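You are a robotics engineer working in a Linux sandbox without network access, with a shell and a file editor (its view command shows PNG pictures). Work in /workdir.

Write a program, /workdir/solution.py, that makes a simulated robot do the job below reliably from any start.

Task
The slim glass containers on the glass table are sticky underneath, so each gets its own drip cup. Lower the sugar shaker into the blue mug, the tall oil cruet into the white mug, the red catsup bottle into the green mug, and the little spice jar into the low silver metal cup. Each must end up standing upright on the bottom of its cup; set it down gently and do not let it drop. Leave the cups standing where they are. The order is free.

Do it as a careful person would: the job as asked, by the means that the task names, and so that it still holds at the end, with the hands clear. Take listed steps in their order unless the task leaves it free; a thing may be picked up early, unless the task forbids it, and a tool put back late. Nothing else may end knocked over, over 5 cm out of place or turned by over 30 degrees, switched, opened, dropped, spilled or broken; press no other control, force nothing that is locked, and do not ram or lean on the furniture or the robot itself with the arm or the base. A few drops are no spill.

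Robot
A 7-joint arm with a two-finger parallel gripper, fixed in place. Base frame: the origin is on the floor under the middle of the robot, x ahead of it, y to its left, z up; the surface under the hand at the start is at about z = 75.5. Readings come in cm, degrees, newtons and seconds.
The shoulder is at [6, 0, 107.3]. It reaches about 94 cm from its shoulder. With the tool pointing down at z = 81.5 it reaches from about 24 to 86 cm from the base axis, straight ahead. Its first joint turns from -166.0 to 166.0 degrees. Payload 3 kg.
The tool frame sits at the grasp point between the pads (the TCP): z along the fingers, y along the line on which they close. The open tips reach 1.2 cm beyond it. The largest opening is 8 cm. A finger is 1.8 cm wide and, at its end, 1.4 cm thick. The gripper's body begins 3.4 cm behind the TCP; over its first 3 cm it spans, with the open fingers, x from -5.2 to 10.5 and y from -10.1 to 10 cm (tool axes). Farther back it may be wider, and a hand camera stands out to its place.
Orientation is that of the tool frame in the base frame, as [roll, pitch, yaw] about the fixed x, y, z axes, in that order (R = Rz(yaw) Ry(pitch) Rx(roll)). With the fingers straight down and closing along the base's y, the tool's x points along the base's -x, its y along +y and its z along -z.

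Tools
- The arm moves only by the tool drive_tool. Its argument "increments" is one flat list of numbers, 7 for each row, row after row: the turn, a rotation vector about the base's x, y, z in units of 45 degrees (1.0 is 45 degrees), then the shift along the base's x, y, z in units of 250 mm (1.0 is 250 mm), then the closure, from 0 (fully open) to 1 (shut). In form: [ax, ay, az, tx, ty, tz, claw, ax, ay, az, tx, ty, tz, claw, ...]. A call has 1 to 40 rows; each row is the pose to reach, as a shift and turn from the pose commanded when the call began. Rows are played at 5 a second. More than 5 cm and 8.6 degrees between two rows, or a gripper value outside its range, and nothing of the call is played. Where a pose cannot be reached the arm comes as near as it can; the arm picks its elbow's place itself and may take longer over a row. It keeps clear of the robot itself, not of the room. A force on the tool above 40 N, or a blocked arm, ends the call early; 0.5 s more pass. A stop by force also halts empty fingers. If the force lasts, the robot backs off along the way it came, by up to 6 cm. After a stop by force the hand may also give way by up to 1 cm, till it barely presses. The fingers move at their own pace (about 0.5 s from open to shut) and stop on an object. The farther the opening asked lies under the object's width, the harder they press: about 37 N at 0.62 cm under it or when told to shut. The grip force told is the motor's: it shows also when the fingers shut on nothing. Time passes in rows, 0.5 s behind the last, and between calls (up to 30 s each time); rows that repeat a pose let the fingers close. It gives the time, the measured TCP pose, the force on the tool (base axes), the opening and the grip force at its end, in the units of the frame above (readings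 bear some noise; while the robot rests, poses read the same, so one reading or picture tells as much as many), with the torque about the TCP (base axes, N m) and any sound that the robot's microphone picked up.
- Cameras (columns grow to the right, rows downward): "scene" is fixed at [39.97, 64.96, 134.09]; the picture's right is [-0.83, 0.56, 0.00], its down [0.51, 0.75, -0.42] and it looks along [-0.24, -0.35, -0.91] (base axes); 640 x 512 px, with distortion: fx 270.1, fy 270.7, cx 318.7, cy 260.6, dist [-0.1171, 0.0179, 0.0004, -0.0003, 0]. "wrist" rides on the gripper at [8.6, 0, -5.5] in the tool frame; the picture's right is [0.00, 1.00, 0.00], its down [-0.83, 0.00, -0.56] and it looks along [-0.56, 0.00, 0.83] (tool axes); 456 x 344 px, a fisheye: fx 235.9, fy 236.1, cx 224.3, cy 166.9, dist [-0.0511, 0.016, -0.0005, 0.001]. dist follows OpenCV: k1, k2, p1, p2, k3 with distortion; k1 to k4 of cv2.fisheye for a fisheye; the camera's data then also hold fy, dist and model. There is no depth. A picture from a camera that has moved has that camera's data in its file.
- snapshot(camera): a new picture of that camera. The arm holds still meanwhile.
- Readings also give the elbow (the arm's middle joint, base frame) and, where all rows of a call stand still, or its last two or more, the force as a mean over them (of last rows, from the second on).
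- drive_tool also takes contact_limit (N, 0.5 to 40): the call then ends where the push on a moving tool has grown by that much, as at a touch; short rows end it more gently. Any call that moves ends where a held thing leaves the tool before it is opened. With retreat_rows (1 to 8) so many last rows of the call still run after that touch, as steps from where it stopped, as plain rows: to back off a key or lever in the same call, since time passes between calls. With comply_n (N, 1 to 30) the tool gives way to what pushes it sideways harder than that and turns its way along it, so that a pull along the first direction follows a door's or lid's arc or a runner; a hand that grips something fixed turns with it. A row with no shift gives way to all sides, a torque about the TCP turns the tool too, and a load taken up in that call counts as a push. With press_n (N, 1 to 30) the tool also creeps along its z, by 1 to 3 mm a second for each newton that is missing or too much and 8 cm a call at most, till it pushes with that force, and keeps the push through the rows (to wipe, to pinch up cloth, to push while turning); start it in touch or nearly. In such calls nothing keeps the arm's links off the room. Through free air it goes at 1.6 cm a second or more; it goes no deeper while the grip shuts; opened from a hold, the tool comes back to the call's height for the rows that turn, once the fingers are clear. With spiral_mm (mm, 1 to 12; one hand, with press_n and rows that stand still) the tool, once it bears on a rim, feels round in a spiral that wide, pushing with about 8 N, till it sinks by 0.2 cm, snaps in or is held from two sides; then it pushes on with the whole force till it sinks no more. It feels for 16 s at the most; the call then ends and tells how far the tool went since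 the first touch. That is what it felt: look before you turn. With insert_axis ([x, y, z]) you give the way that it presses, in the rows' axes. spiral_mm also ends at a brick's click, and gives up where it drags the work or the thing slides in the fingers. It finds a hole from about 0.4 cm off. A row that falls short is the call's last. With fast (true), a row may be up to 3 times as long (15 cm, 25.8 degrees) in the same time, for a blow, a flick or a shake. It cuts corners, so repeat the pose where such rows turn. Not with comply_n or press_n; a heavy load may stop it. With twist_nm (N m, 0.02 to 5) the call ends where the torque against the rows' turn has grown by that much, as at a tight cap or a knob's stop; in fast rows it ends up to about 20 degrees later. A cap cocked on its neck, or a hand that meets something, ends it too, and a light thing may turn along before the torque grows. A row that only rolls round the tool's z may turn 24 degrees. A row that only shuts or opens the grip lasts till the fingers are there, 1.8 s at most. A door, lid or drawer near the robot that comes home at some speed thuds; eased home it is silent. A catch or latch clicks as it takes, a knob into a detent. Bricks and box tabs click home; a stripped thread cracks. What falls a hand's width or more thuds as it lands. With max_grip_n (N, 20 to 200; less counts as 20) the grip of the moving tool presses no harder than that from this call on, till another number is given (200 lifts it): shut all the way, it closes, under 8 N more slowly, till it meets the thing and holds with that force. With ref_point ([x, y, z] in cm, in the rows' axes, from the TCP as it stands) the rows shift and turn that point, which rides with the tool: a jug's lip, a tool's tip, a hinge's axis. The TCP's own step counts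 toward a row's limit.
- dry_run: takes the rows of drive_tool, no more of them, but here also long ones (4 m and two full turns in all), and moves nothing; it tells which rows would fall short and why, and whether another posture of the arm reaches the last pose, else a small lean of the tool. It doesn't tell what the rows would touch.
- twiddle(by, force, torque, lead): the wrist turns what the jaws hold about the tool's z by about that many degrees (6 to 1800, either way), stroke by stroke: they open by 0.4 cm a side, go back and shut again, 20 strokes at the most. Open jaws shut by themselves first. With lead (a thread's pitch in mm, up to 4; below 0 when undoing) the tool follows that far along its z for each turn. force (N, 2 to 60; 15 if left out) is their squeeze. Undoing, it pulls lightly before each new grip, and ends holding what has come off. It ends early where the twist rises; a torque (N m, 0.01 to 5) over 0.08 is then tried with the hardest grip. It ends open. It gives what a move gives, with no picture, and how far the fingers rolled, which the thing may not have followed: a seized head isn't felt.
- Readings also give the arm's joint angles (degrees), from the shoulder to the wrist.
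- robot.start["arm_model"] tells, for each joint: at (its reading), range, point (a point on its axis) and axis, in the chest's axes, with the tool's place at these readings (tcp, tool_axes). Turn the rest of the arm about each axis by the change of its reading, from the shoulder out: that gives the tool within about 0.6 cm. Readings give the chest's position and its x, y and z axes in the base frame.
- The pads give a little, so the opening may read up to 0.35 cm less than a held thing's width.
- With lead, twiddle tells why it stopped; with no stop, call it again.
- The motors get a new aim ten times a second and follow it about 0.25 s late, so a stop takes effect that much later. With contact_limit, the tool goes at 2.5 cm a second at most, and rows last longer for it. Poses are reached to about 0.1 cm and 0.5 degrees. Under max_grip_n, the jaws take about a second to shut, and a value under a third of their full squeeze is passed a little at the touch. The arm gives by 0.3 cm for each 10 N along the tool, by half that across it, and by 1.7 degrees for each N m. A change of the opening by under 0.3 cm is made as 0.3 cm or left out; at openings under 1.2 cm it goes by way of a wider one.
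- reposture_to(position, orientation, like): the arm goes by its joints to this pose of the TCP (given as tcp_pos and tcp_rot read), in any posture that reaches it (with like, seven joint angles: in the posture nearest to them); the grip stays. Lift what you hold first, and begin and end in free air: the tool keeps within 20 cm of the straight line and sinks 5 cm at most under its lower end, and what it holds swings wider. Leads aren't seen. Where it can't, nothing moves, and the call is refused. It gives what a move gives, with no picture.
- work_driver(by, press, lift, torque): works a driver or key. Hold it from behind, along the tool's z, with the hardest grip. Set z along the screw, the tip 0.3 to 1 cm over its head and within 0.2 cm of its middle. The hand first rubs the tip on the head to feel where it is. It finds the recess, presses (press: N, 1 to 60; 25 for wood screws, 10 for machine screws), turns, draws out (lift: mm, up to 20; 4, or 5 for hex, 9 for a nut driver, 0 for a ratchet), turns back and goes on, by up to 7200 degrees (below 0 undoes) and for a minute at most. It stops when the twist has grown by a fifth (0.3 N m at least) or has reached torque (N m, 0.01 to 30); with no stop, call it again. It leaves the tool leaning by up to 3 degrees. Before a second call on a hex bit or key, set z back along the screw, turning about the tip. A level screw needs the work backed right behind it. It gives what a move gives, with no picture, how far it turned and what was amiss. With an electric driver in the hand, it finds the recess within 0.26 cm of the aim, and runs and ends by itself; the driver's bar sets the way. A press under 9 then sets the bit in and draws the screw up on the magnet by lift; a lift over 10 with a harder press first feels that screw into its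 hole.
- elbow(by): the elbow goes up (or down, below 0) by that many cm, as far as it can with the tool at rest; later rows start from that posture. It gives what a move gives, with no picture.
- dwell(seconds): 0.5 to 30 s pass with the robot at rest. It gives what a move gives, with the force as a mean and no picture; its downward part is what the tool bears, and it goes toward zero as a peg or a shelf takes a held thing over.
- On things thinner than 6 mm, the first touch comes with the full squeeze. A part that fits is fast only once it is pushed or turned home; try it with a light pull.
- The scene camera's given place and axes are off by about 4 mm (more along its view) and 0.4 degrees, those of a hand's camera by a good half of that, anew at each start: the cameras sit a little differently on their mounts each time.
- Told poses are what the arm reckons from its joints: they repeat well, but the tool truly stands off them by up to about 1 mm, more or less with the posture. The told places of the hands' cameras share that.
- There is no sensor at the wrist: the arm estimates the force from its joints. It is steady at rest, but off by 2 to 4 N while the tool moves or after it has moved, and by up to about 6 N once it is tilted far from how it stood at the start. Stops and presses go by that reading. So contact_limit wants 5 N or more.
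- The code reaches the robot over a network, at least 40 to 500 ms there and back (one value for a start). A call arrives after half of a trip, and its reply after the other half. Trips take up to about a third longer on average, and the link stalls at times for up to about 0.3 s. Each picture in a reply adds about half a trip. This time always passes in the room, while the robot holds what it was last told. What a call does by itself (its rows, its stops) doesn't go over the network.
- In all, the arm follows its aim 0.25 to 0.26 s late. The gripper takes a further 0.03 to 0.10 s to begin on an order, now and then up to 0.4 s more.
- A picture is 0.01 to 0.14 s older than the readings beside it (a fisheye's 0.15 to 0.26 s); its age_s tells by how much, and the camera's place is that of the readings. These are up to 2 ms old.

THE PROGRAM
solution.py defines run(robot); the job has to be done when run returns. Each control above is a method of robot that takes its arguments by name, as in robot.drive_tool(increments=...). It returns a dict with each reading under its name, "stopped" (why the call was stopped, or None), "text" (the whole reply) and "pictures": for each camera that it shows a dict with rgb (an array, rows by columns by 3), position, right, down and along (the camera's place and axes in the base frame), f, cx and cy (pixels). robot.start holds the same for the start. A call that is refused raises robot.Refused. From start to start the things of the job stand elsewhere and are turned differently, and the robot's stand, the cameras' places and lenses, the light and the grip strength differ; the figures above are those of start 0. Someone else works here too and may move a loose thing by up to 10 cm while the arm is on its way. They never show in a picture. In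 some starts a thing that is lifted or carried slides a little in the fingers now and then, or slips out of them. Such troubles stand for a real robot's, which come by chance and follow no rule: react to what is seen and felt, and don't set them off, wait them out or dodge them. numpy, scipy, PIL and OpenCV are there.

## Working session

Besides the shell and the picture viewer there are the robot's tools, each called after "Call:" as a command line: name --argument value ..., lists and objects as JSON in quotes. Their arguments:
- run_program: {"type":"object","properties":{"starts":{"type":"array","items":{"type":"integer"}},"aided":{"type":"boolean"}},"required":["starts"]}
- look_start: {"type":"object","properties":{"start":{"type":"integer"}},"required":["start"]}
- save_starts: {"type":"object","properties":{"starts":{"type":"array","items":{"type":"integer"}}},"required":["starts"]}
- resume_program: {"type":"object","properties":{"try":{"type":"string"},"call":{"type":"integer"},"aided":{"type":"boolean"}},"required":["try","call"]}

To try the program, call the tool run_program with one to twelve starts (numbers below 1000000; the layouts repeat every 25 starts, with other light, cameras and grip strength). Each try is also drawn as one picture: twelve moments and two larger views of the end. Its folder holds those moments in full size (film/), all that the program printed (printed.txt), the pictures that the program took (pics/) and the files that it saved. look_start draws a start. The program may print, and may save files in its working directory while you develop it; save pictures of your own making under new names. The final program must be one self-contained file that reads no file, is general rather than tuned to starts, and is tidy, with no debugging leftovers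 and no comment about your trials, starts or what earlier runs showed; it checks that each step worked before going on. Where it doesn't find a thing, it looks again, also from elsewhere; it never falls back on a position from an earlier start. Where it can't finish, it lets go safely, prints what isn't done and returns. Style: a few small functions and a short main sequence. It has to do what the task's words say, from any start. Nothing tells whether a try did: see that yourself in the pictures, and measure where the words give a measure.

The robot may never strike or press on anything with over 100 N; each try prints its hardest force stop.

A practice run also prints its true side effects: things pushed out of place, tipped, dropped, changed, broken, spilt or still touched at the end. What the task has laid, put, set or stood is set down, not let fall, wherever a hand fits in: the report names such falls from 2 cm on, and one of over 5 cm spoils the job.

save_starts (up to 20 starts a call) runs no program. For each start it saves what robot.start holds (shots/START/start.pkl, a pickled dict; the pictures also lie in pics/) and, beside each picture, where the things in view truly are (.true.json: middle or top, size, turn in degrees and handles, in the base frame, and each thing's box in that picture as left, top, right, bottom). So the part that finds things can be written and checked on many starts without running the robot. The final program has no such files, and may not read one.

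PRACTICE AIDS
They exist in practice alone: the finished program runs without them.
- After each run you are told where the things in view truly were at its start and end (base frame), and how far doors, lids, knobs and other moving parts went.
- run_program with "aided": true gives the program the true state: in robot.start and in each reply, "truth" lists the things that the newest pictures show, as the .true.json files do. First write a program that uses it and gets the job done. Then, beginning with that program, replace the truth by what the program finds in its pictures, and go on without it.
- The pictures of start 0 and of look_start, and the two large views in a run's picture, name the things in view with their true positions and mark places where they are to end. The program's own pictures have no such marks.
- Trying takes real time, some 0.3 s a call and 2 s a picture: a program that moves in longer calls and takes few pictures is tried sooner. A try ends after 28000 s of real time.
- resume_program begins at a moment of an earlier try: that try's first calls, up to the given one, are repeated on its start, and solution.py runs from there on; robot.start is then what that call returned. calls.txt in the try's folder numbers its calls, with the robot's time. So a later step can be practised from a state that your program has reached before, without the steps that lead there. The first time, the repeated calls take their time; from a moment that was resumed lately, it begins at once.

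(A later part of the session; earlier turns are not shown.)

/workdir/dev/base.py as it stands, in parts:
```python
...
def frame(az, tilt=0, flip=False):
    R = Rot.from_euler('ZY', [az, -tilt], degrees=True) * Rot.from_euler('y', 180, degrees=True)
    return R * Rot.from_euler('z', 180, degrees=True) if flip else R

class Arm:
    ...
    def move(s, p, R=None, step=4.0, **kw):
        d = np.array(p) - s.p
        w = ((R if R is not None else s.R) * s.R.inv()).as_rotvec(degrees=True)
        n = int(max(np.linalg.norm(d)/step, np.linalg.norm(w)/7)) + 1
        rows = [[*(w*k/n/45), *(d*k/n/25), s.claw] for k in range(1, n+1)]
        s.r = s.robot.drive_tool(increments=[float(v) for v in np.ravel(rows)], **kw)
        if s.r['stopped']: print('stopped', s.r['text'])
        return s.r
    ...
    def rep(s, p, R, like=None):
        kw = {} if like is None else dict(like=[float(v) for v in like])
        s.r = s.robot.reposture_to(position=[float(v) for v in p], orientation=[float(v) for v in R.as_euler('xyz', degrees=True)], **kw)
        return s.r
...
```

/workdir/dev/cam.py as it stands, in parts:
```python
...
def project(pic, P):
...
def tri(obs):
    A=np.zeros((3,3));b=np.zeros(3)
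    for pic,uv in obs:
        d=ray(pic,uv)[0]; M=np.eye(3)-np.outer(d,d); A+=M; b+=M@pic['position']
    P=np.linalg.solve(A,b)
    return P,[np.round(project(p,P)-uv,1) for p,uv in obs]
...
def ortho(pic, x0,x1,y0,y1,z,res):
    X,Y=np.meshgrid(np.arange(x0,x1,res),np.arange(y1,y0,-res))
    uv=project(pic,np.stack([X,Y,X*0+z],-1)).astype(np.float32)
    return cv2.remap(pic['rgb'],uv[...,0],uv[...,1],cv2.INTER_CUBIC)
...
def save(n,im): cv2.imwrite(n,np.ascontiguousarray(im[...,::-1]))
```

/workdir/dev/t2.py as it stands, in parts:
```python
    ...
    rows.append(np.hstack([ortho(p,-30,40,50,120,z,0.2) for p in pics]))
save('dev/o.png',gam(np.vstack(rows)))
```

```bash
cd /workdir; cat > dev/mktruth.py <<'E'
import sys; sys.path.insert(0,'dev')
from cam import *
import glob, json
T={}; D={}
for s in range(25):
    f=sorted(glob.glob(f'runs/00[678]_start{s}/survey.pkl'))[-1]
    d=pickle.load(open(f,'rb')); D[s]=d['log']
    t={}
    lists=[l['truth'] for l in d['log']]+[json.load(open(f'shots/{s}/pics/000_{c}.true.json'))['things'] for c in ('scene','wrist')]
    for L in lists:
        names=[x['name'] for x in L]
        for i,x in enumerate(L):
            n=x['name']
            short={'sugar shaker':'shaker','spice jar':'jar','oil cruet':'cruet','catsup bottle':'catsup','grounds cup':'tin'}.get(n)
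            if short: t[short]=np.array(x.get('centre',x.get('top'))[:2])
            if n=='mug' and 'top' in x:
                bef,aft=names[:i],names[i+1:]
                if 'catsup bottle' in bef: k='green'
                elif 'oil cruet' in bef and 'catsup bottle' in aft: k='white'
                elif 'oil cruet' in aft or 'spice jar' in aft: k='blue'
                else: continue
                t[k]=np.array(x['top'][:2]); t[k+'_yaw']=x['yaw']
    T[s]=t
    if len(t)!=11: print(s,'missing',t.keys())
pickle.dump((T,D),open('dev/data.pkl','wb'))
E
python3 dev/mktruth.py
cat > dev/t3.py <<'E'
import sys; sys.path.insert(0,'dev')
from cam import *
T,D=pickle.load(open('dev/data.pkl','rb'))
# chair pose from orthophotos
res=0.5
def seatfit(pics):
    acc=0;n=0
    for p in pics:
        o=ortho(p,-40,130,-30,140,80.7,res).astype(np.float32); m=(o.sum(-1)>6)[...,None]
        o=o/ np.percentile(o[m[...,0]],95); acc=acc+o*m; n=n+m
    return acc/np.maximum(n,1)
ims=[]
for s in range(25):
    o=seatfit([l['pic'] for l in D[s] if l['pic']['model']=='fisheye'])
    im=np.ascontiguousarray(np.clip(o*200,0,255).astype(np.uint8))
    for k,v in T[s].items():
        if 'yaw' not in k: cv2.circle(im,(int((v[0]+40)/res),int((140-v[1])/res)),3,{'blue':(0,0,255),'green':(0,255,0),'white':(255,255,255),'tin':(255,0,255),'catsup':(255,0,0),'cruet':(255,255,0),'shaker':(0,255,255),'jar':(255,128,0)}[k],-1)
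    cv2.circle(im,(int(46/res),int(140/res)),5,(255,255,255),1)
    cv2.putText(im,str(s),(5,25),0,0.8,(255,255,0),2); ims.append(im)
save('dev/o.png',np.vstack([np.hstack(ims[i:i+5]) for i in range(0,25,5)]))
E
python3 dev/t3.py
```

```text
(no output)
```

View /workdir/dev/o.png

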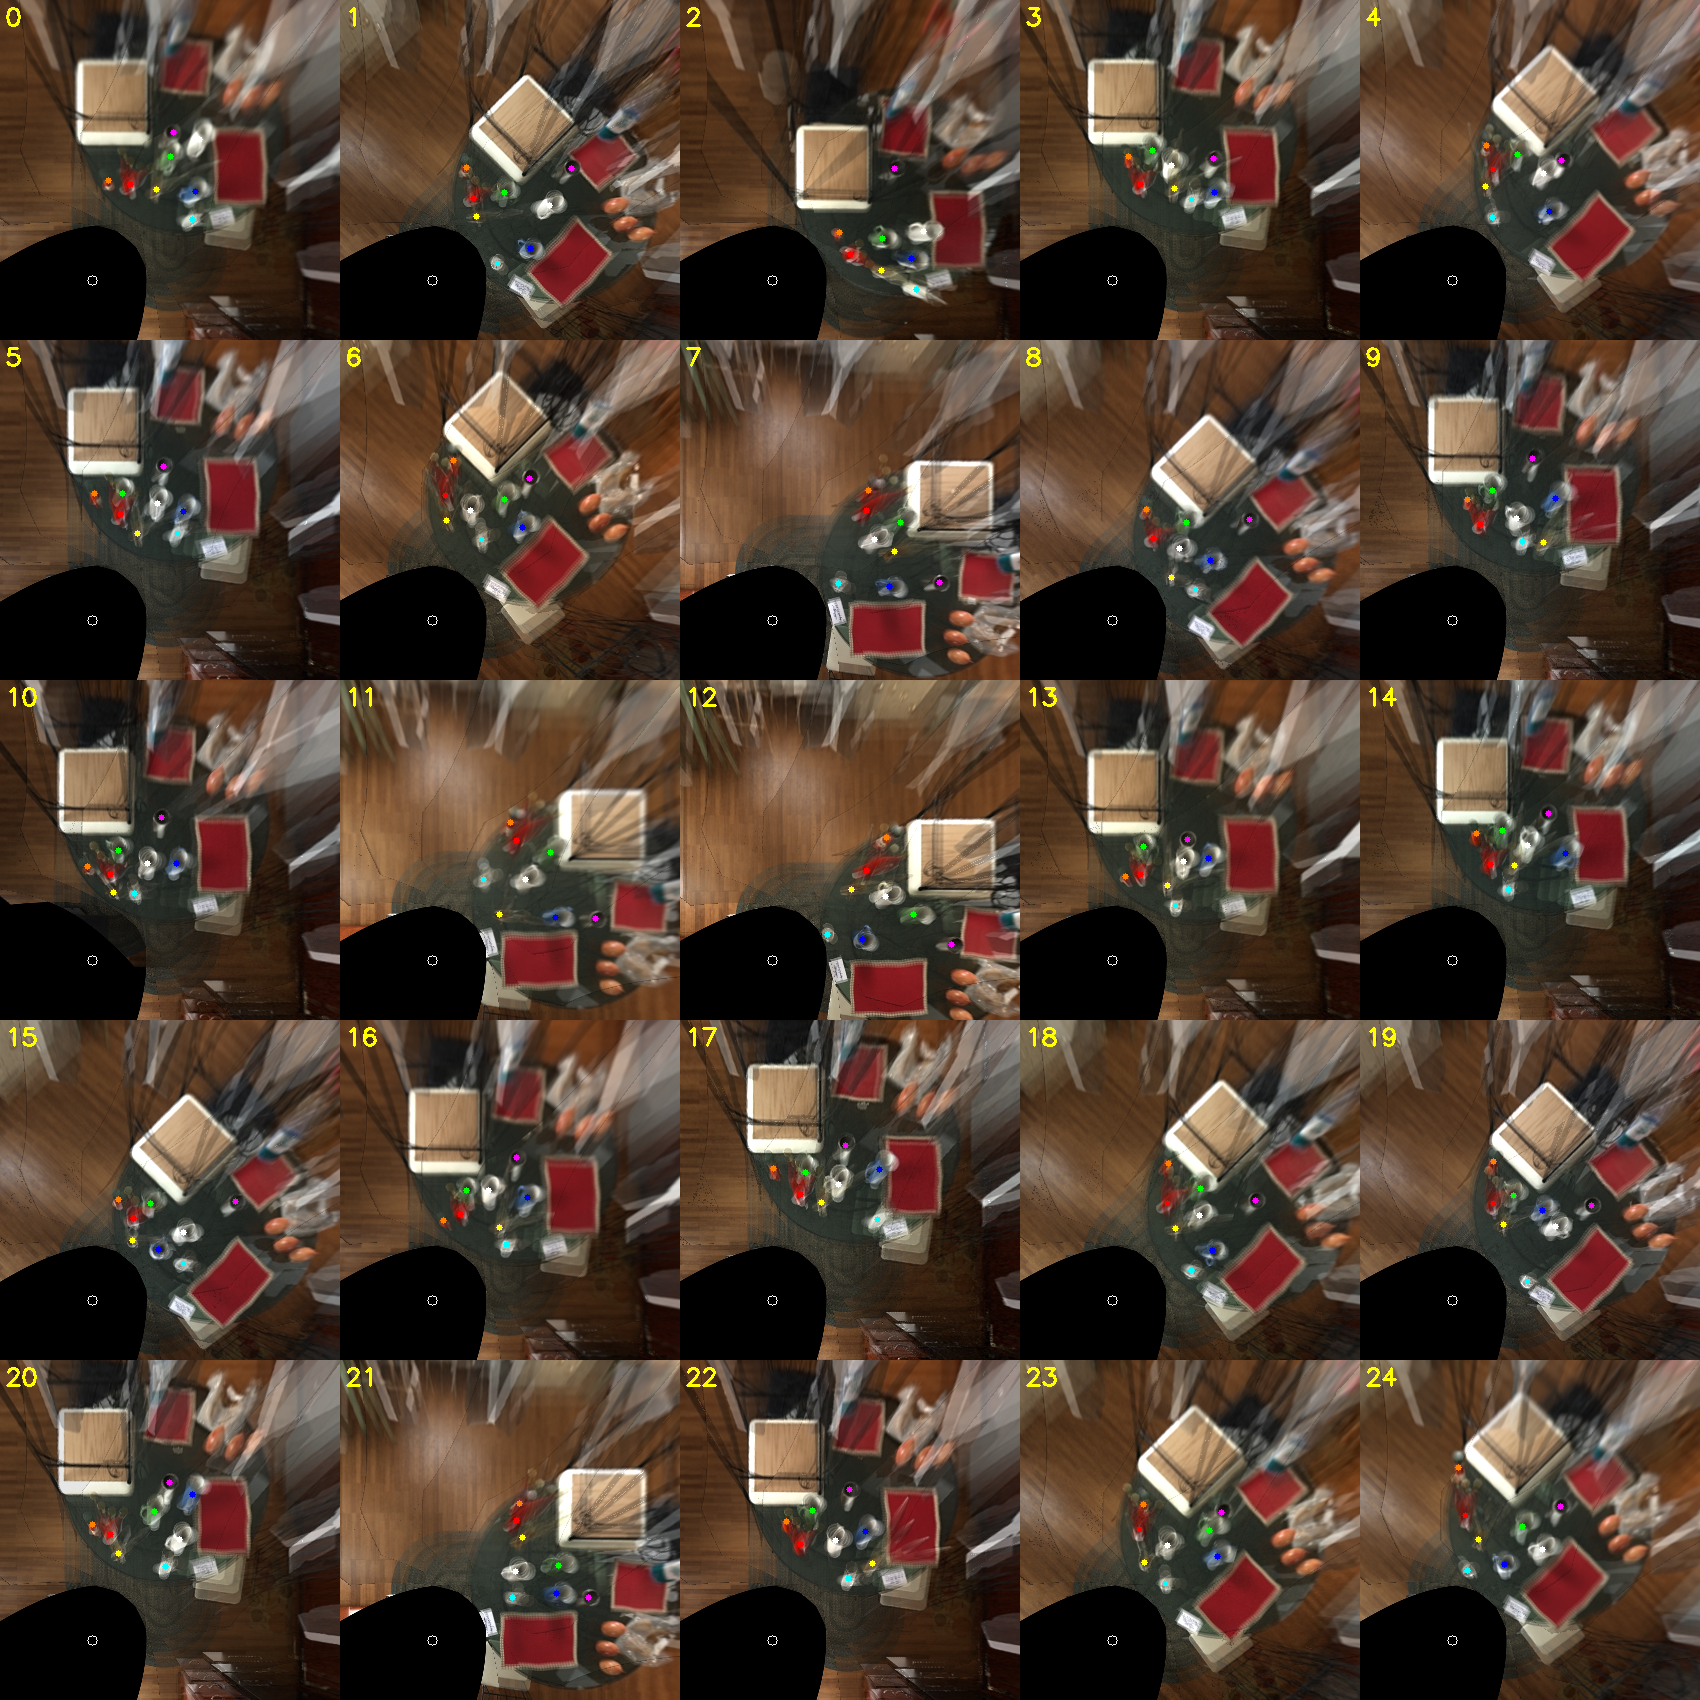

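```bash
cd /workdir; cat > dev/tf.py <<'E'
import sys; sys.path.insert(0,'dev')
from cam import *
import json
T,D=pickle.load(open('dev/data.pkl','rb'))
def Rz(a): a=np.radians(a); return np.array([[np.cos(a),-np.sin(a),0],[np.sin(a),np.cos(a),0],[0,0,1]])
def tframe(s):
    """base = R @ table + t ; table frame: origin at seat centre"""
    c=[x for x in json.load(open(f'shots/{s}/pics/000_scene.true.json'))['things']+json.load(open(f'shots/{s}/pics/000_wrist.true.json'))['things'] if x['name']=='catsup bottle'][0]
    a=(c['yaw']-180+180)%360-180; R=Rz(a); t=np.array([*c['centre'][:2],0])-R@[15-8,43-86.7,0]
    return a,R,t
def totable(s,p):
    a,R,t=tframe(s); p=dict(p); p['position']=R.T@(p['position']-t)
    for k in('right','down','along'): p[k]=R.T@p[k]
    return p
def scene(s): return pickle.load(open(f'shots/{s}/start.pkl','rb'))['pictures']['scene']
E
cat > dev/t4.py <<'E'
import sys; sys.path.insert(0,'dev')
from tf import *
S=lambda s: totable(s,scene(s))
print('A',tri([(S(9),(474,386)),(S(13),(414,352)),(S(6),(213,123)),(S(8),(175,172)),(S(10),(47,499)),(S(15),(318,142)),(S(17),(181,212))]))
print('B',tri([(S(10),(609,287)),(S(13),(552,71)),(S(2),(528,235)),(S(21),(98,40))]))
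print('Abase',tri([(S(9),(388,385)),(S(13),(370,390)),(S(6),(254,285)),(S(8),(232,343)),(S(21),(357,212))]))
for s in range(25):
    a,R,t=tframe(s); print(s,a,t.round(1), 'shoulder in table',(R.T@([6,0,0]-t)).round(1))
import matplotlib
E
python3 dev/t4.py
```

```text
A (array([ 18.30247826, -18.32807889, 122.76018558]), [array([-2.1,  3.3]), array([ 1.1, -2.5]), array([ 0.6, -1.6]), array([-6.4, -0.7]), array([-0.7,  3.7]), array([4.7, 3.9]), array([4.2, 0.6])])
B (array([-25.15120535, -17.56234279, 122.47192657]), [array([2.5, 1.2]), array([ 0.9, -1.6]), array([-4.2,  1.5]), array([-1.3,  0.1])])
Abase (array([ 16.5484824 , -17.37534015,  81.62511266]), [array([2.8, 1.2]), array([-1.7, -1.1]), array([-0.4, -1.2]), array([ 0.2, -3. ]), array([-1.7,  2.1])])
0 0.0 [18.  91.7  0. ] shoulder in table [-12.  -91.7   0. ]
1 -45.0 [52.9 76.9  0. ] shoulder in table [ 21.2 -87.5   0. ]
2 0.0 [38.  56.7  0. ] shoulder in table [-32.  -56.7   0. ]
3 0.0 [13.  91.7  0. ] shoulder in table [ -7.  -91.7   0. ]
4 -45.0 [52.9 91.1  0. ] shoulder in table [ 31.3 -97.5   0. ]
5 0.0 [13.  96.7  0. ] shoulder in table [ -7.  -96.7   0. ]
6 -45.0 [38.7 98.1  0. ] shoulder in table [ 46.2 -92.4   0. ]
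7 -90.0 [96.7 62.   0. ] shoulder in table [ 62.  -90.7   0. ]
8 -45.0 [52.9 76.9  0. ] shoulder in table [ 21.2 -87.5   0. ]
9 0.0 [13.  91.7  0. ] shoulder in table [ -7.  -91.7   0. ]
10 0.0 [ 8.  86.7  0. ] shoulder in table [ -2.  -86.7   0. ]
11 -90.0 [91.7 67.   0. ] shoulder in table [ 67.  -85.7   0. ]
12 -90.0 [96.7 52.   0. ] shoulder in table [ 52.  -90.7   0. ]
13 0.0 [13.  86.7  0. ] shoulder in table [ -7.  -86.7   0. ]
14 0.0 [18.  91.7  0. ] shoulder in table [-12.  -91.7   0. ]
15 -45.0 [52.9 76.9  0. ] shoulder in table [ 21.2 -87.5   0. ]
16 0.0 [13.  86.7  0. ] shoulder in table [ -7.  -86.7   0. ]
17 0.0 [13.  96.7  0. ] shoulder in table [ -7.  -96.7   0. ]
18 -45.0 [59.9 84.   0. ] shoulder in table [ 21.3 -97.4   0. ]
19 -45.0 [52.9 84.   0. ] shoulder in table [ 26.2 -92.5   0. ]
20 0.0 [ 8.  96.7  0. ] shoulder in table [ -2.  -96.7   0. ]
21 -90.0 [91.7 67.   0. ] shoulder in table [ 67.  -85.7   0. ]
22 0.0 [13.  91.7  0. ] shoulder in table [ -7.  -91.7   0. ]
23 -45.0 [45.8 91.1  0. ] shoulder in table [ 36.3 -92.5   0. ]
24 -45.0 [38.7 98.1  0. ] shoulder in table [ 46.2 -92.4   0. ]Traceback (most recent call last):
  File "/workdir/dev/t4.py", line 9, in <module>
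    import matplotlib
ModuleNotFoundError: No module named 'matplotlib'
```

```bash
cd /workdir; cat > dev/t5.py <<'E'
import sys; sys.path.insert(0,'dev')
from tf import *
def draw(im,p,pts,col,sc):
    P=np.concatenate([np.linspace(a,b,20) for a,b in zip(pts[:-1],pts[1:])])
    uv=(project(p,P)+0.5)*sc-0.5
    cv2.polylines(im,[np.int32(uv*16)],False,col,1,cv2.LINE_AA,4)
ims=[]
for s in (12,21,6,20,11,2):
    p=totable(s,scene(s)); sc=3
    im=np.ascontiguousarray(cv2.resize(gam(p['rgb'],0.6),None,fx=sc,fy=sc,interpolation=cv2.INTER_CUBIC))
    for sg in (-1,1):
        draw(im,p,np.array([[16.5,sg*17.4,81],[18.3,sg*18.3,122.8]]),(0,255,0),sc)
        draw(im,p,np.array([[-19,sg*17.4,75],[-19.5,sg*17.4,90],[-25.2,sg*17.6,122.8]]),(0,255,0),sc)
    draw(im,p,np.array([[17,-17.5,90],[-19.5,-17.5,90],[-19.5,17.5,90],[17,17.5,90],[17,-17.5,90]]),(255,0,255),sc)
    draw(im,p,np.array([[18.5,-20,80],[-18.5,-20,80],[-18.5,20,80],[18.5,20,80],[18.5,-20,80]]),(0,255,255),sc)
    c=project(p,[0,-8,98])*sc; x=int(np.clip(c[0]-330,0,im.shape[1]-660)); y=int(np.clip(c[1]-330,0,im.shape[0]-660))
    ims.append(im[y:y+660,x:x+660])
save('dev/o.png',np.vstack([np.hstack(ims[:3]),np.hstack(ims[3:])]))
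E
python3 dev/t5.py
```

```text
(no output)
```

View /workdir/dev/o.png

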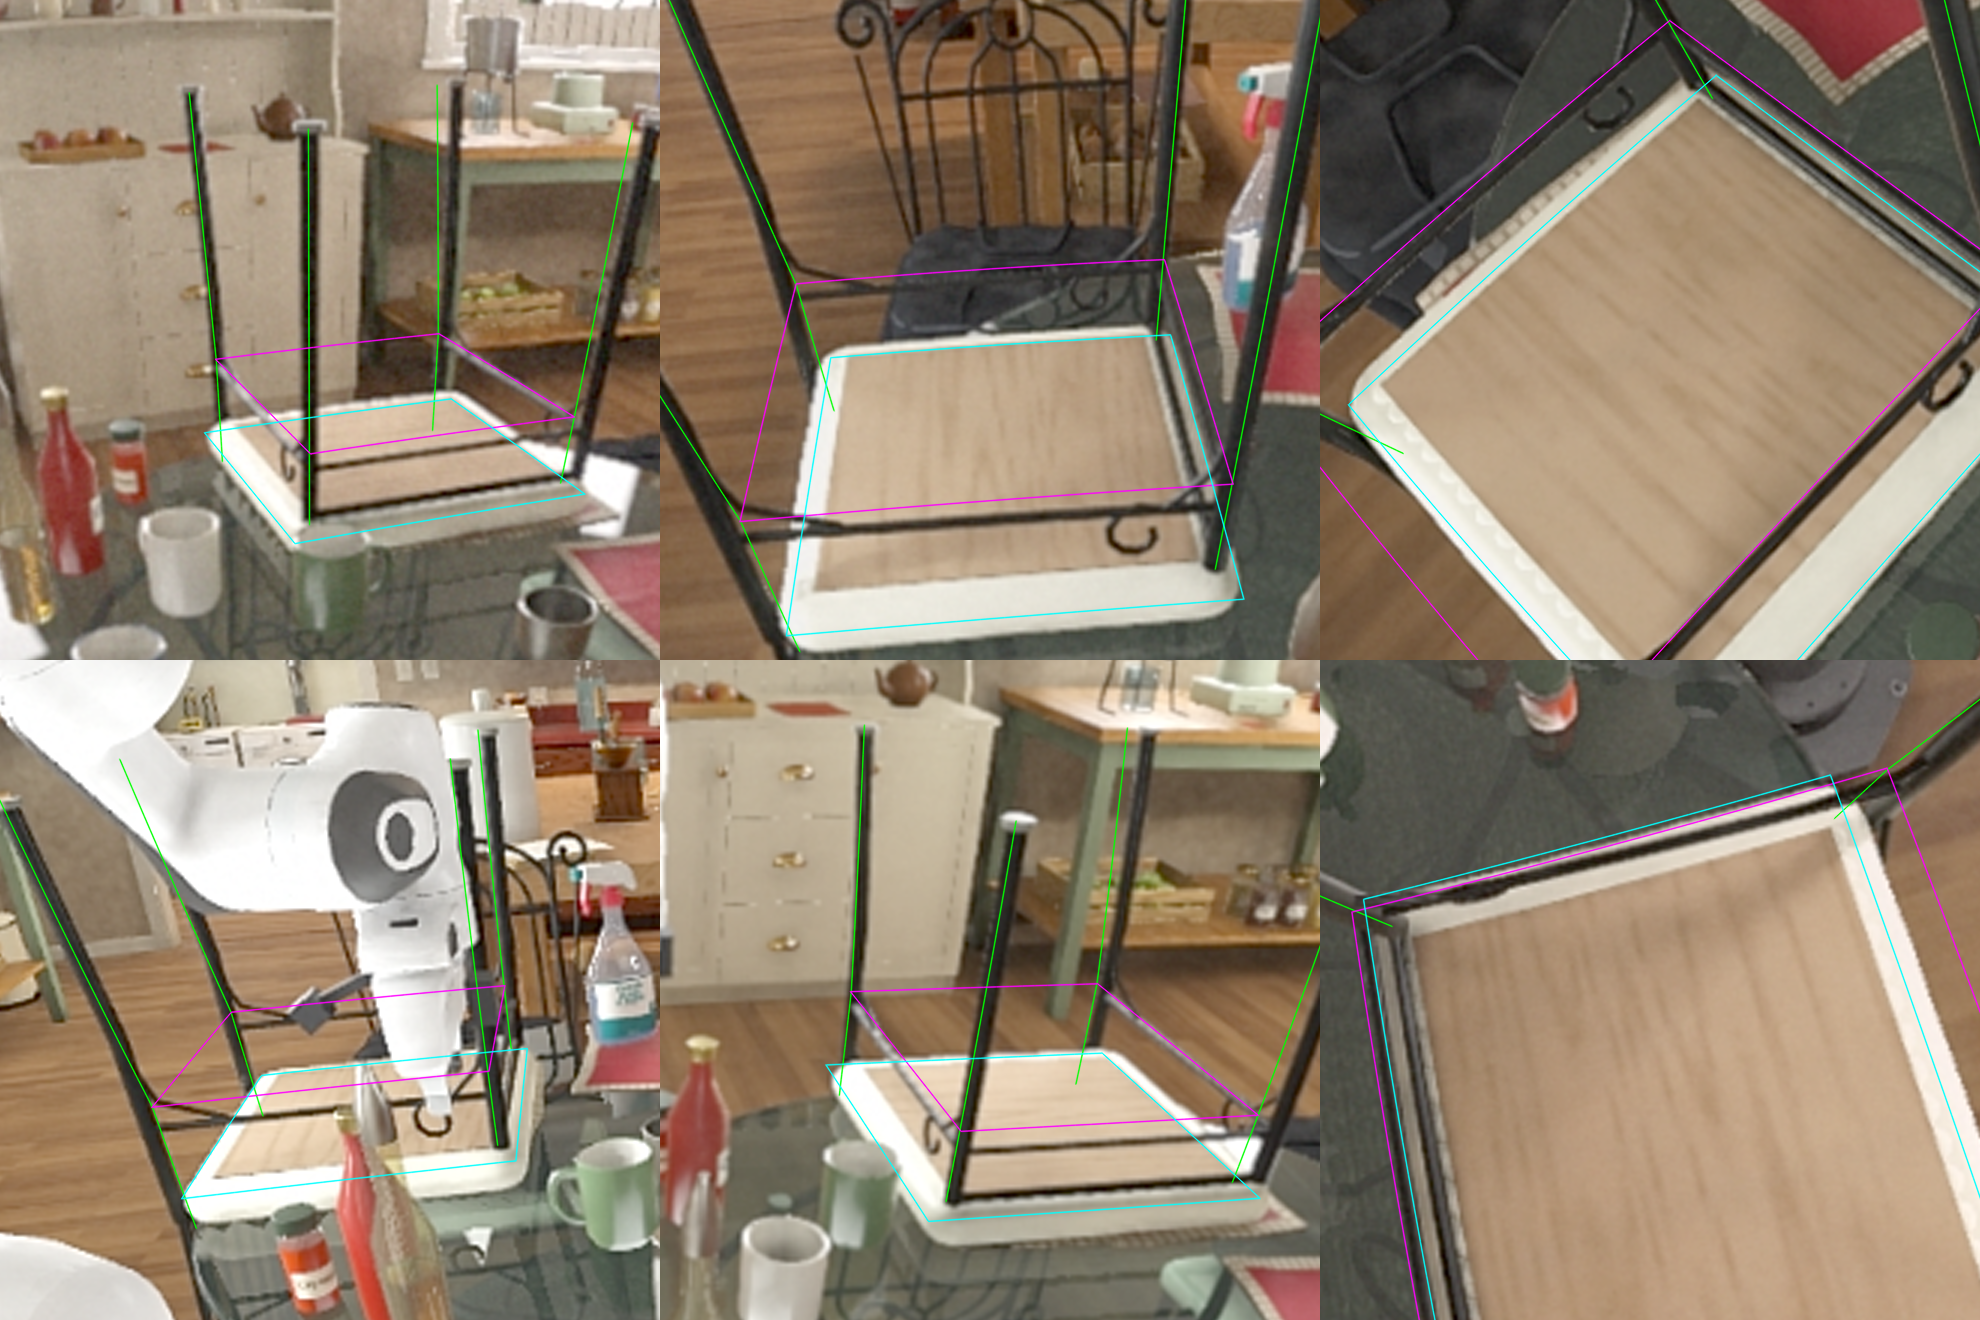

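```bash
cd /workdir; cat >> dev/base.py <<'E'
LINKS = np.array([[6,0,107.3],[0,0,0],[0,0,0],[8.25,0,31.6],[-8.25,0,38.4],[0,0,0],[-8.8,0,0]])
AX = 'zyzyzyz'
def fk(q):
    R = Rot.identity(); p = np.zeros(3); J = []
    for l, a, v in zip(LINKS, AX, q):
        p = p + R.apply(l); R = R*Rot.from_euler(a, v, degrees=True)
        J.append((p, R.apply(np.eye(3)['xyz'.index(a)])))
    p = p + R.apply([0,0,20.72])
    return p, R, np.array([[*np.cross(a, p-o), *a] for o, a in J]).T
def ik(p, R, q, n=60):
    q = np.array(q, float)
    for _ in range(n):
        p0, R0, J = fk(q)
        e = np.r_[p-p0, 30*(R*R0.inv()).as_rotvec()]; J = J*np.r_[1,1,1,30,30,30][:,None]
        dq = np.degrees(J.T@np.linalg.solve(J@J.T+1*np.eye(6), e))
        q += dq*min(1, 10/max(abs(dq).max(),1e-9))
        q = np.clip(q, [-164,-99,-164,6,-164,-33,-209],[164,99,164,174,164,179,119])
    return q
np.set_printoptions(precision=2, suppress=True, linewidth=160)
E
cat dev/base.py > solution.py; cat >> solution.py <<'E'
def run(robot):
    a = Arm(robot)
    a.move(a.p + [0, 0, 114 - a.p[2]])
    def go(q, tag=''):
        q = np.array(q, float); p, R, _ = fk(q); t = a.r['t']; dq = abs(q-a.q).max()
        try:
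            a.rep(p, R, q); print(tag, 'ok dq %.0f dt %.1f'%(dq, a.r['t']-t), 'qerr', a.q-q, 'perr', a.p-p, a.r['stopped'])
        except robot.Refused as e: print(tag, 'REFUSED', q, e)
    q = a.q; print(q, fk(q)[0]-a.p)
    go(q+[-2,0,0,0,0,0,0], 'small')
    go(q+[-2,0,0,0,0,0,-20], 'q7')
    go(q+[-2,0,0,0,0,0,-60], 'q7')
    go([100,-34.9,0,127,0,82.8,0], 'home100')
    h = np.array([40,-34.9,0,127,0,82.8,0])
    go(h, 'home')
    for d in (1, 3, 10, 20, 40): go(a.q+[d,0,0,0,0,0,0] if d%20 else a.q-[d,0,0,0,0,0,0], 'step')
    go(h)
    go(h+[10,0,-10,0,0,0,0], 'swivel')
    for v in (100, 110, 116, 0, -180, -195, -203, -207): go([*h[:6], v], 'q7=%d'%v)
    go([30,60,0,30,0,60,-180], 'far'); go([30,70,0,15,0,55,-180], 'far');  go([30,74,0,9,0,50,-180], 'far')
    go([30,20,0,80,0,40,-180]); go([30,-20,0,130,0,-20,-180], 'q6');  go([30,-20,0,130,0,-30,-180], 'q6')
    go(h)
    # is the room seen?
    p = np.array([25., 69, 115]); q = ik(p, frame(75, 20), [75,20,0,80,0,60,0]); print(fk(q)[0])
    go([75,*h[1:]]); go(q, 'into leg')
E
```

```text
(no output)
```

Call:
run_program --starts '[10]' --aided true

```text
start 10: the program ran to its end; ended at 58 s after 30 calls; force stops 0; side effects: chair is still touched; picture: runs/009_start10/film.png
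truly, at the start (base frame, cm): sugar shaker middle [27.4, 33.5, 82.2], turned 147.0 degrees; spice jar middle [3.6, 46.7, 80.5], turned 40.0 degrees; grounds cup top [40.5, 71.3, 75.9], turned 22.0 degrees; oil cruet middle [16.5, 34.0, 86.5], turned -3.0 degrees; mug top [33.9, 48.2, 76.1], turned -130.0 degrees; catsup bottle middle [15.0, 43.0, 86.1], turned 180.0 degrees; mug top [19.4, 54.7, 76.1], turned 151.0 degrees; cruet stopper middle [16.5, 34.0, 100.8], turned -3.0 degrees; mug middle [18.1, 55.5, 80.3], turned 151.0 degrees
truly, at the end (base frame, cm): mug top [48.2, 48.2, 76.1], turned 84.0 degrees; spice jar middle [3.6, 46.7, 80.5], turned 40.0 degrees; grounds cup top [40.5, 71.3, 75.9], turned 22.0 degrees; oil cruet middle [16.5, 34.0, 86.5], turned -3.0 degrees; catsup bottle middle [15.0, 43.0, 86.1], turned 180.0 degrees; mug top [19.4, 54.7, 76.1], turned 151.0 degrees; mug middle [18.1, 55.5, 80.3], turned 151.0 degrees; tin cup middle [40.5, 71.3, 78.5], turned 22.0 degrees; mug middle [32.9, 47.0, 80.3], turned -130.0 degrees
ne
step ok dq 1 dt 1.6 qerr [-0.5  0.   0.4  0.   0.3  0.  -0.1] perr [-0.04  0.07  0.02] None
step ok dq 3 dt 0.9 qerr [-1.7  0.   1.3  0.   0.7  0.  -0.6] perr [0.03 0.03 0.01] None
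step ok dq 10 dt 1.1 qerr [-1.4  0.   1.   0.   0.6  0.  -0.8] perr [ 0. -0.  0.] None
step ok dq 20 dt 1.6 qerr [-0.3  0.   0.1  0.1  0.3 -0.2 -0.3] perr [0.07 0.01 0.01] None
step ok dq 40 dt 2.1 qerr [ 0.5  0.  -0.4  0.  -0.2  0.   0.3] perr [-0.03 -0.06  0.04] None
 ok dq 49 dt 2.3 qerr [ 0.2  0.  -0.1  0.1 -0.2 -0.1  0.1] perr [ 0.    0.01 -0.01] None
swivel ok dq 10 dt 1.1 qerr [-2.1  0.1  1.4  0.1  1.1 -0.1 -1. ] perr [-0.05  0.02 -0.  ] None
q7=100 ok dq 101 dt 3.2 qerr [-1.6 -0.1  1.2  0.1  0.5 -0.1 -0.6] perr [ 0.   -0.02  0.  ] None
q7=110 ok dq 11 dt 1.1 qerr [-2.8 -0.1  2.   0.1  1.2 -0.1 -1. ] perr [ 0.01  0.01 -0.02] None
q7=116 ok dq 7 dt 1.0 qerr [-3.   0.1  2.1 -0.1  1.2  0.1 -1.2] perr [ 0.01  0.02 -0.03] None
q7=0 ok dq 115 dt 3.5 qerr [ 0.5 -0.1 -0.4  0.1 -0.2 -0.1  0.2] perr [-0.03 -0.04  0.  ] None
q7=-180 ok dq 180 dt 5.1 qerr [ 1.3 -0.1 -1.   0.2 -0.5 -0.2  0.8] perr [-0.03  0.01  0.01] None
q7=-195 ok dq 16 dt 1.2 qerr [ 1.7 -0.1 -1.2  0.1 -0.7 -0.2  0.6] perr [0.   0.01 0.03] None
q7=-203 ok dq 9 dt 1.1 qerr [ 1.5  0.1 -1.2 -0.1 -0.6  0.1  0.5] perr [ 0.05 -0.03  0.01] None
q7=-207 ok dq 4 dt 0.9 qerr [ 2.5 -0.2 -1.8  0.2 -1.1 -0.2  0.9] perr [ 0.   -0.03  0.05] None
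far ok dq 97 dt 3.7 qerr [-0.2  0.7  0.3 -1.4 -0.1  0.8 -0.2] perr [ 0.   -0.05  0.07] None
far ok dq 14 dt 1.6 qerr [ -8.5 -11.4  21.6  23.1 -22.8  -9.5   6.6] perr [-0.02 -0.02  0.04] None
far ok dq 29 dt 1.1 qerr [-11.3 -16.7  25.7  33.9 -29.4 -13.5  10.2] perr [-0.01  0.   -0.  ] None
 ok dq 37 dt 2.7 qerr [-1.8  0.   2.2  0.  -1.3  0.   0.6] perr [-0.02  0.02 -0.02] None
solution.py:80: UserWarning: Gimbal lock detected. Setting third angle to zero since it is not possible to uniquely determine all angles.
  go([30,20,0,80,0,40,-180]); go([30,-20,0,130,0,-20,-180], 'q6');  go([30,-20,0,130,0,-30,-180], 'q6')
q6 ok dq 60 dt 2.2 qerr [-3.   0.1  1.6  0.  -4.2 -0.4  4.6] perr [-0.02  0.04 -0.02] None
q6 ok dq 10 dt 1.3 qerr [ 0.3  0.1 -0.2 -0.1 -0.2  0.   0. ] perr [-0.02  0.09 -0.01] None
 ok dq 180 dt 5.2 qerr [-0.1 -0.1  0.3  0.1  0.  -0.2  0.1] perr [-0.05  0.08  0.01] None
[ 25.  69. 115.]
 ok dq 35 dt 2.0 qerr [ 0.5  0.2 -0.4  0.  -0.3 -0.1  0. ] perr [ 0.01  0.08 -0.05] None
into leg ok dq 52 dt 2.4 qerr [-2.65 -1.76  2.88  0.38 -1.21 -1.53  0.73] perr [ 0.23 -0.17  2.36] None
```

```bash
cd /workdir; head -8 runs/009_start10/printed.txt
```

```text
[ 81.7 -11.3  28.7 119.3   5.8  70.8 108.1] [-0.    0.    0.01]
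small ok dq 2 dt 0.9 qerr [ 0.9  0.2 -0.7  0.  -0.3 -0.1  0. ] perr [ 0.    0.04 -0.07] None
q7 ok dq 20 dt 1.4 qerr [ 2.1  0.3 -1.8  0.  -0.5 -0.1  0.2] perr [-0.03  0.01 -0.05] None
q7 ok dq 40 dt 1.8 qerr [ 4.4  0.4 -4.1  0.  -0.9 -0.1  0.6] perr [0.03 0.   0.01] None
home100 REFUSED [100.  -34.9   0.  127.    0.   82.8   0. ] it found no way there; nothing moved
home ok dq 49 dt 2.9 qerr [ 0.4  0.  -0.3  0.  -0.1  0.   0.1] perr [0.   0.01 0.03] None
step ok dq 1 dt 1.6 qerr [-0.5  0.   0.4  0.   0.3  0.  -0.1] perr [-0.04  0.07  0.02] None
step ok dq 3 dt 0.9 qerr [-1.7  0.   1.3  0.   0.7  0.  -0.6] perr [0.03 0.03 0.01] None
```

```bash
cd /workdir; cat dev/base.py > solution.py; cat >> solution.py <<'E'
def run(robot):
    a = Arm(robot); rng = np.random.default_rng(0)
    a.move(a.p + [0, 0, 114 - a.p[2]])
    def go(q, tag=''):
        q = np.array(q, float); p, R, _ = fk(q); t = a.r['t']; dq = abs(q-a.q).max()
        try:
            a.rep(p, R, q); return True
        except robot.Refused as e: print(tag, 'REFUSED', a.q, q, e)
    q0 = a.q
    for az in (110, 105, 100, 95, 90):
        if go([az,-34.9,0,127,0,82.8,0], 'h'): print('ok', az); go(q0)
    go([20,-34.9,0,127,0,82.8,0])
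    log = []
    lo = np.array([-60,-70,-60,35,-130,-20,-200]); hi = np.array([60,70,60,160,130,120,110])
    n = 0
    while n < 130:
        q = np.clip(a.q + rng.uniform(-25, 25, 7), lo, hi); p, R, _ = fk(q)
        if not (108 < p[2] < 140 and np.hypot(p[0]-6, p[1]) > 32 and p[0] > 20 and p[1] < 35 and R.as_matrix()[2,2] < 0.1): continue
        n += 1; q0 = a.q; t = a.r['t']
        if n % 2:
            a.move(p, R); kind = 'drive'
        else:
            kind = 'rep' if go(q, 'rand') else 'refused'
        log.append((kind, q0, q, a.q, a.r['t']-t, a.p-p, np.degrees((a.R*R.inv()).magnitude()), a.r['stopped']))
    pickle.dump(log, open('log.pkl', 'wb'))
E
```

```text
(no output)
```

Call:
run_program --starts '[10]' --aided true

```text
start 10: the program ran to its end; ended at 268 s after 139 calls; force stops 0; side effects: none; picture: runs/010_start10/film.png
truly, at the start (base frame, cm): sugar shaker middle [27.4, 33.5, 82.2], turned 147.0 degrees; spice jar middle [3.6, 46.7, 80.5], turned 40.0 degrees; grounds cup top [40.5, 71.3, 75.9], turned 22.0 degrees; oil cruet middle [16.5, 34.0, 86.5], turned -3.0 degrees; mug top [33.9, 48.2, 76.1], turned -130.0 degrees; catsup bottle middle [15.0, 43.0, 86.1], turned 180.0 degrees; mug top [19.4, 54.7, 76.1], turned 151.0 degrees; cruet stopper middle [16.5, 34.0, 100.8], turned -3.0 degrees; mug middle [18.1, 55.5, 80.3], turned 151.0 degrees
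truly, at the end (base frame, cm): sugar shaker middle [27.4, 33.5, 82.2], turned 147.0 degrees; mug top [48.2, 48.2, 76.1], turned 84.0 degrees; spice jar middle [3.6, 46.7, 80.5], turned 40.0 degrees; grounds cup top [40.5, 71.3, 75.9], turned 22.0 degrees; oil cruet middle [16.5, 34.0, 86.5], turned -3.0 degrees; mug top [33.9, 48.2, 76.1], turned -130.0 degrees; catsup bottle middle [15.0, 43.0, 86.1], turned 180.0 degrees; mug top [19.4, 54.7, 76.1], turned 151.0 degrees
h REFUSED [ 81.7 -11.3  28.7 119.3   5.8  70.8 108.1] [110.  -34.9   0.  127.    0.   82.8   0. ] it found no way there; nothing moved
h REFUSED [ 81.7 -11.3  28.7 119.3   5.8  70.8 108.1] [105.  -34.9   0.  127.    0.   82.8   0. ] it found no way there; nothing moved
h REFUSED [ 81.7 -11.3  28.7 119.3   5.8  70.8 108.1] [100.  -34.9   0.  127.    0.   82.8   0. ] it found no way there; nothing moved
ok 95
ok 90
```

```bash
cd /workdir; cat > dev/t6.py <<'E'
import sys; sys.path.insert(0,'dev')
from base import *
import glob
log=pickle.load(open(sorted(glob.glob('runs/*/log.pkl'))[-1],'rb'))
def sim(q0,q1,W=np.ones(7),n=12):
    p0,R0,_=fk(q0);p1,R1,_=fk(q1);w=(R1*R0.inv()).as_rotvec();q=q0
    for k in range(1,n+1): q=ik(p0+(p1-p0)*k/n,Rot.from_rotvec(w*k/n)*R0,q,2)
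    return q
E=[];F=[]
for kind,q0,q,qa,dt,pe,re,st in log:
    if kind=='drive':
        e=qa-sim(q0,q); E.append(abs(e).max())
        if len(E)<22 or abs(e).max()>8: print(q0.round(),e.round(1),'t%.1f'%dt,pe,'%.2f'%re,st)
    elif kind=='rep': F.append(abs(qa-q).max())
print(np.percentile(E,[50,75,90,100]),np.percentile(F,[50,75,90,100]),len(F))
from tf import *
print(tri([(scene(1),(478,428)),(scene(7),(566,248)),(scene(10),(332,98)),(scene(16),(476,256)),(scene(11),(136,404))]))
E
python3 dev/t6.py
```

```text
[ 19. -35.   0. 127.   0.  83.  -0.] [-0.2 -0.1  0.3  0.2 -0.1 -0.1  0. ] t2.5 [-0.02 -0.01  0.02] 0.44 None
[ 43. -43.  27. 124. -30.  90. -20.] [-0.7 -0.   0.5 -0.1  0.4 -0.1 -0.4] t2.0 [ 0.06 -0.04 -0.05] 0.35 None
[ 59. -15.  26. 130. -32.  97. -54.] [-0.9 -0.1  0.4 -0.   0.5 -0.  -0.3] t2.2 [-0.02 -0.02  0.03] 0.28 None
[ 58. -30.   8. 145. -33.  82. -24.] [-0.8 -0.1  0.5  0.   0.3 -0.2 -0.1] t1.5 [ 0.03 -0.07  0.03] 0.30 None
[ 33. -17.  17. 151. -61. 104.  -7.] [-1.2 -0.2  1.1 -0.1  0.5 -0.4 -0.1] t1.9 [-0.03  0.05  0.09] 0.45 None
[ 31. -16.  -1. 143. -72.  88.  22.] [-1.8 -0.1  1.6  0.   0.5 -0.2  0. ] t2.1 [-0.04 -0.12  0.07] 0.42 None
[ 51. -11. -14. 117. -91.  73.  34.] [-3.7  0.4  3.5 -0.   0.3 -0.1  0.2] t2.8 [-0.04 -0.03 -0.03] 0.46 None
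[ 37. -29.  -9. 142. -64.  89.  70.] [-1.1  0.3  0.9 -0.1  0.6 -0.3 -0.5] t1.6 [-0.    0.05  0.02] 0.26 None
[ 20. -22. -21. 123. -25.  81.  67.] [-0.8  0.1  0.8 -0.   0.1  0.  -0.1] t1.4 [-0.05  0.01  0.05] 0.12 None
[ 20. -10. -36. 113. -41.  82.  99.] [-0.5  0.1  0.5  0.2  0.1 -0.1 -0.2] t1.9 [-0.01  0.09 -0.04] 0.38 None
[ 43. -31. -31. 141. -48.  65.  94.] [ 0.1  0.2 -0.  -0.3  0.3  0.3 -0.3] t1.7 [0.05 0.   0.1 ] 0.23 None
[ 43. -45. -45. 132. -10.  31. 100.] [-2.8  1.9  2.4  0.   4.3  0.1 -3.3] t2.2 [-0.01  0.09  0.01] 0.39 None
[ 58. -25. -23. 132.  23.  28.  97.] [-1.1  0.2  1.2  0.   0.4 -0.3  0.3] t1.8 [-0.06  0.17  0.01] 0.36 None
[ 40.   1. -13. 122.  32.  38. 103.] [-4.5  0.2  4.4  0.1  2.3  0.3 -1.7] t1.3 [-0.04 -0.06 -0.07] 0.23 None
[ 50. -30. -30. 142.  24.   8. 109.] [-5.5  2.2  4.8 -0.9  8.6  2.1 -6. ] t1.3 [-0.09  0.08 -0.04] 0.33 None
[ 44. -24. -23. 133.  28.  21. 103.] [-3.1  0.8  2.8 -0.5  6.1  1.2 -4.5] t1.4 [-0.02  0.01 -0.05] 0.48 None
[ 34. -17. -11. 125.  60.  13. 109.] [-1.9 -0.1  1.8  0.2  0.5 -0.  -0.2] t2.0 [-0.04 -0.11  0.03] 0.26 None
[ 54. -23. -27. 121.  58.  40.  93.] [-2.6  0.2  2.6 -0.1  0.1  0.1  0.3] t1.8 [ 0.05  0.01 -0.13] 0.40 None
[ 58.  15. -46. 104.  43.  30.  78.] [-0.4 -0.2  0.4 -0.  -1.2 -0.   0.9] t2.9 [ 0.01 -0.05  0.07] 0.10 None
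[ 23.  17. -34.  94.  27.  20.  85.] [-1.2 -0.   1.2  0.2  0.4 -0.4 -0.4] t1.8 [-0.05  0.06 -0.02] 0.25 None
[ 20.   6. -29. 126.  30.  -1.  78.] [-1.2 -0.1  1.1 -0.1 -1.1  0.4  0.7] t2.5 [0.04 0.02 0.04] 0.49 None
[ -9.  11. -17. 122.  75. -20.  53.] [ 76.6  -7.1 -77.5  13.6 -63.6  -6.6  58.3] t3.5 [ 0.05  0.02 -0.01] 0.29 None
[ 1.23  2.53  3.74 77.48] [ 1.69  2.93  4.01 14.35] 65
(array([-16.4 ,  17.03,  74.72]), [array([-0.2,  2.1]), array([-2.9,  2.6]), array([-0.9,  4.6]), array([ 1.3, -7.3]), array([-2.8, -2.2])])
```

```bash
cd /workdir; cat > dev/t7.py <<'E'
import sys; sys.path.insert(0,'dev')
from tf import *
def side(p,xy,H,res=0.04,W=5):
    d=xy-p['position'][:2]; d=d/np.linalg.norm(d); n=np.array([d[1],-d[0],0])
    U,Z=np.meshgrid(np.arange(-W,W,res),np.arange(H,-2,-res))
    P=np.array([*xy,75.5])+U[...,None]*n+Z[...,None]*[0,0,1]
    uv=project(p,P).astype(np.float32)
    im=np.ascontiguousarray(gam(cv2.remap(p['rgb'],uv[...,0],uv[...,1],cv2.INTER_CUBIC),0.65))
    for z in range(0,int(H),2):
        y=int((H-z)/res); cv2.line(im,(0,y),(12,y),(255,255,0),1); cv2.putText(im,str(z),(14,y+4),0,0.4,(255,255,0),1)
        for u in range(-4,5): cv2.circle(im,(int((u+W)/res),y),1,(0,255,255),-1)
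    return im
W=lambda s: pickle.load(open(f'shots/{s}/start.pkl','rb'))['pictures']['wrist']
ims=[side(scene(20),T[20]['cruet'],30),side(scene(12),T[12]['cruet'],30),side(W(11),T[11]['cruet'],30),side(W(3),T[3]['cruet'],30),side(W(10),T[10]['cruet'],30),side(scene(11),T[11]['catsup'],30),side(W(10),T[10]['catsup'],30),side(W(7),T[7]['catsup'],30)]
a=np.hstack(ims)
ims=[side(scene(20),T[20]['shaker'],16),side(scene(12),T[12]['shaker'],16),side(W(4),T[4]['shaker'],16),side(scene(20),T[20]['jar'],16),side(W(10),T[10]['jar'],16),side(scene(20),T[20]['white'],16),side(scene(20),T[20]['green'],16),side(scene(12),T[12]['tin'],16)]
save('dev/o.png',np.vstack([a,np.hstack(ims)]))
E
python3 dev/t7.py
```

```text
(no output)
```

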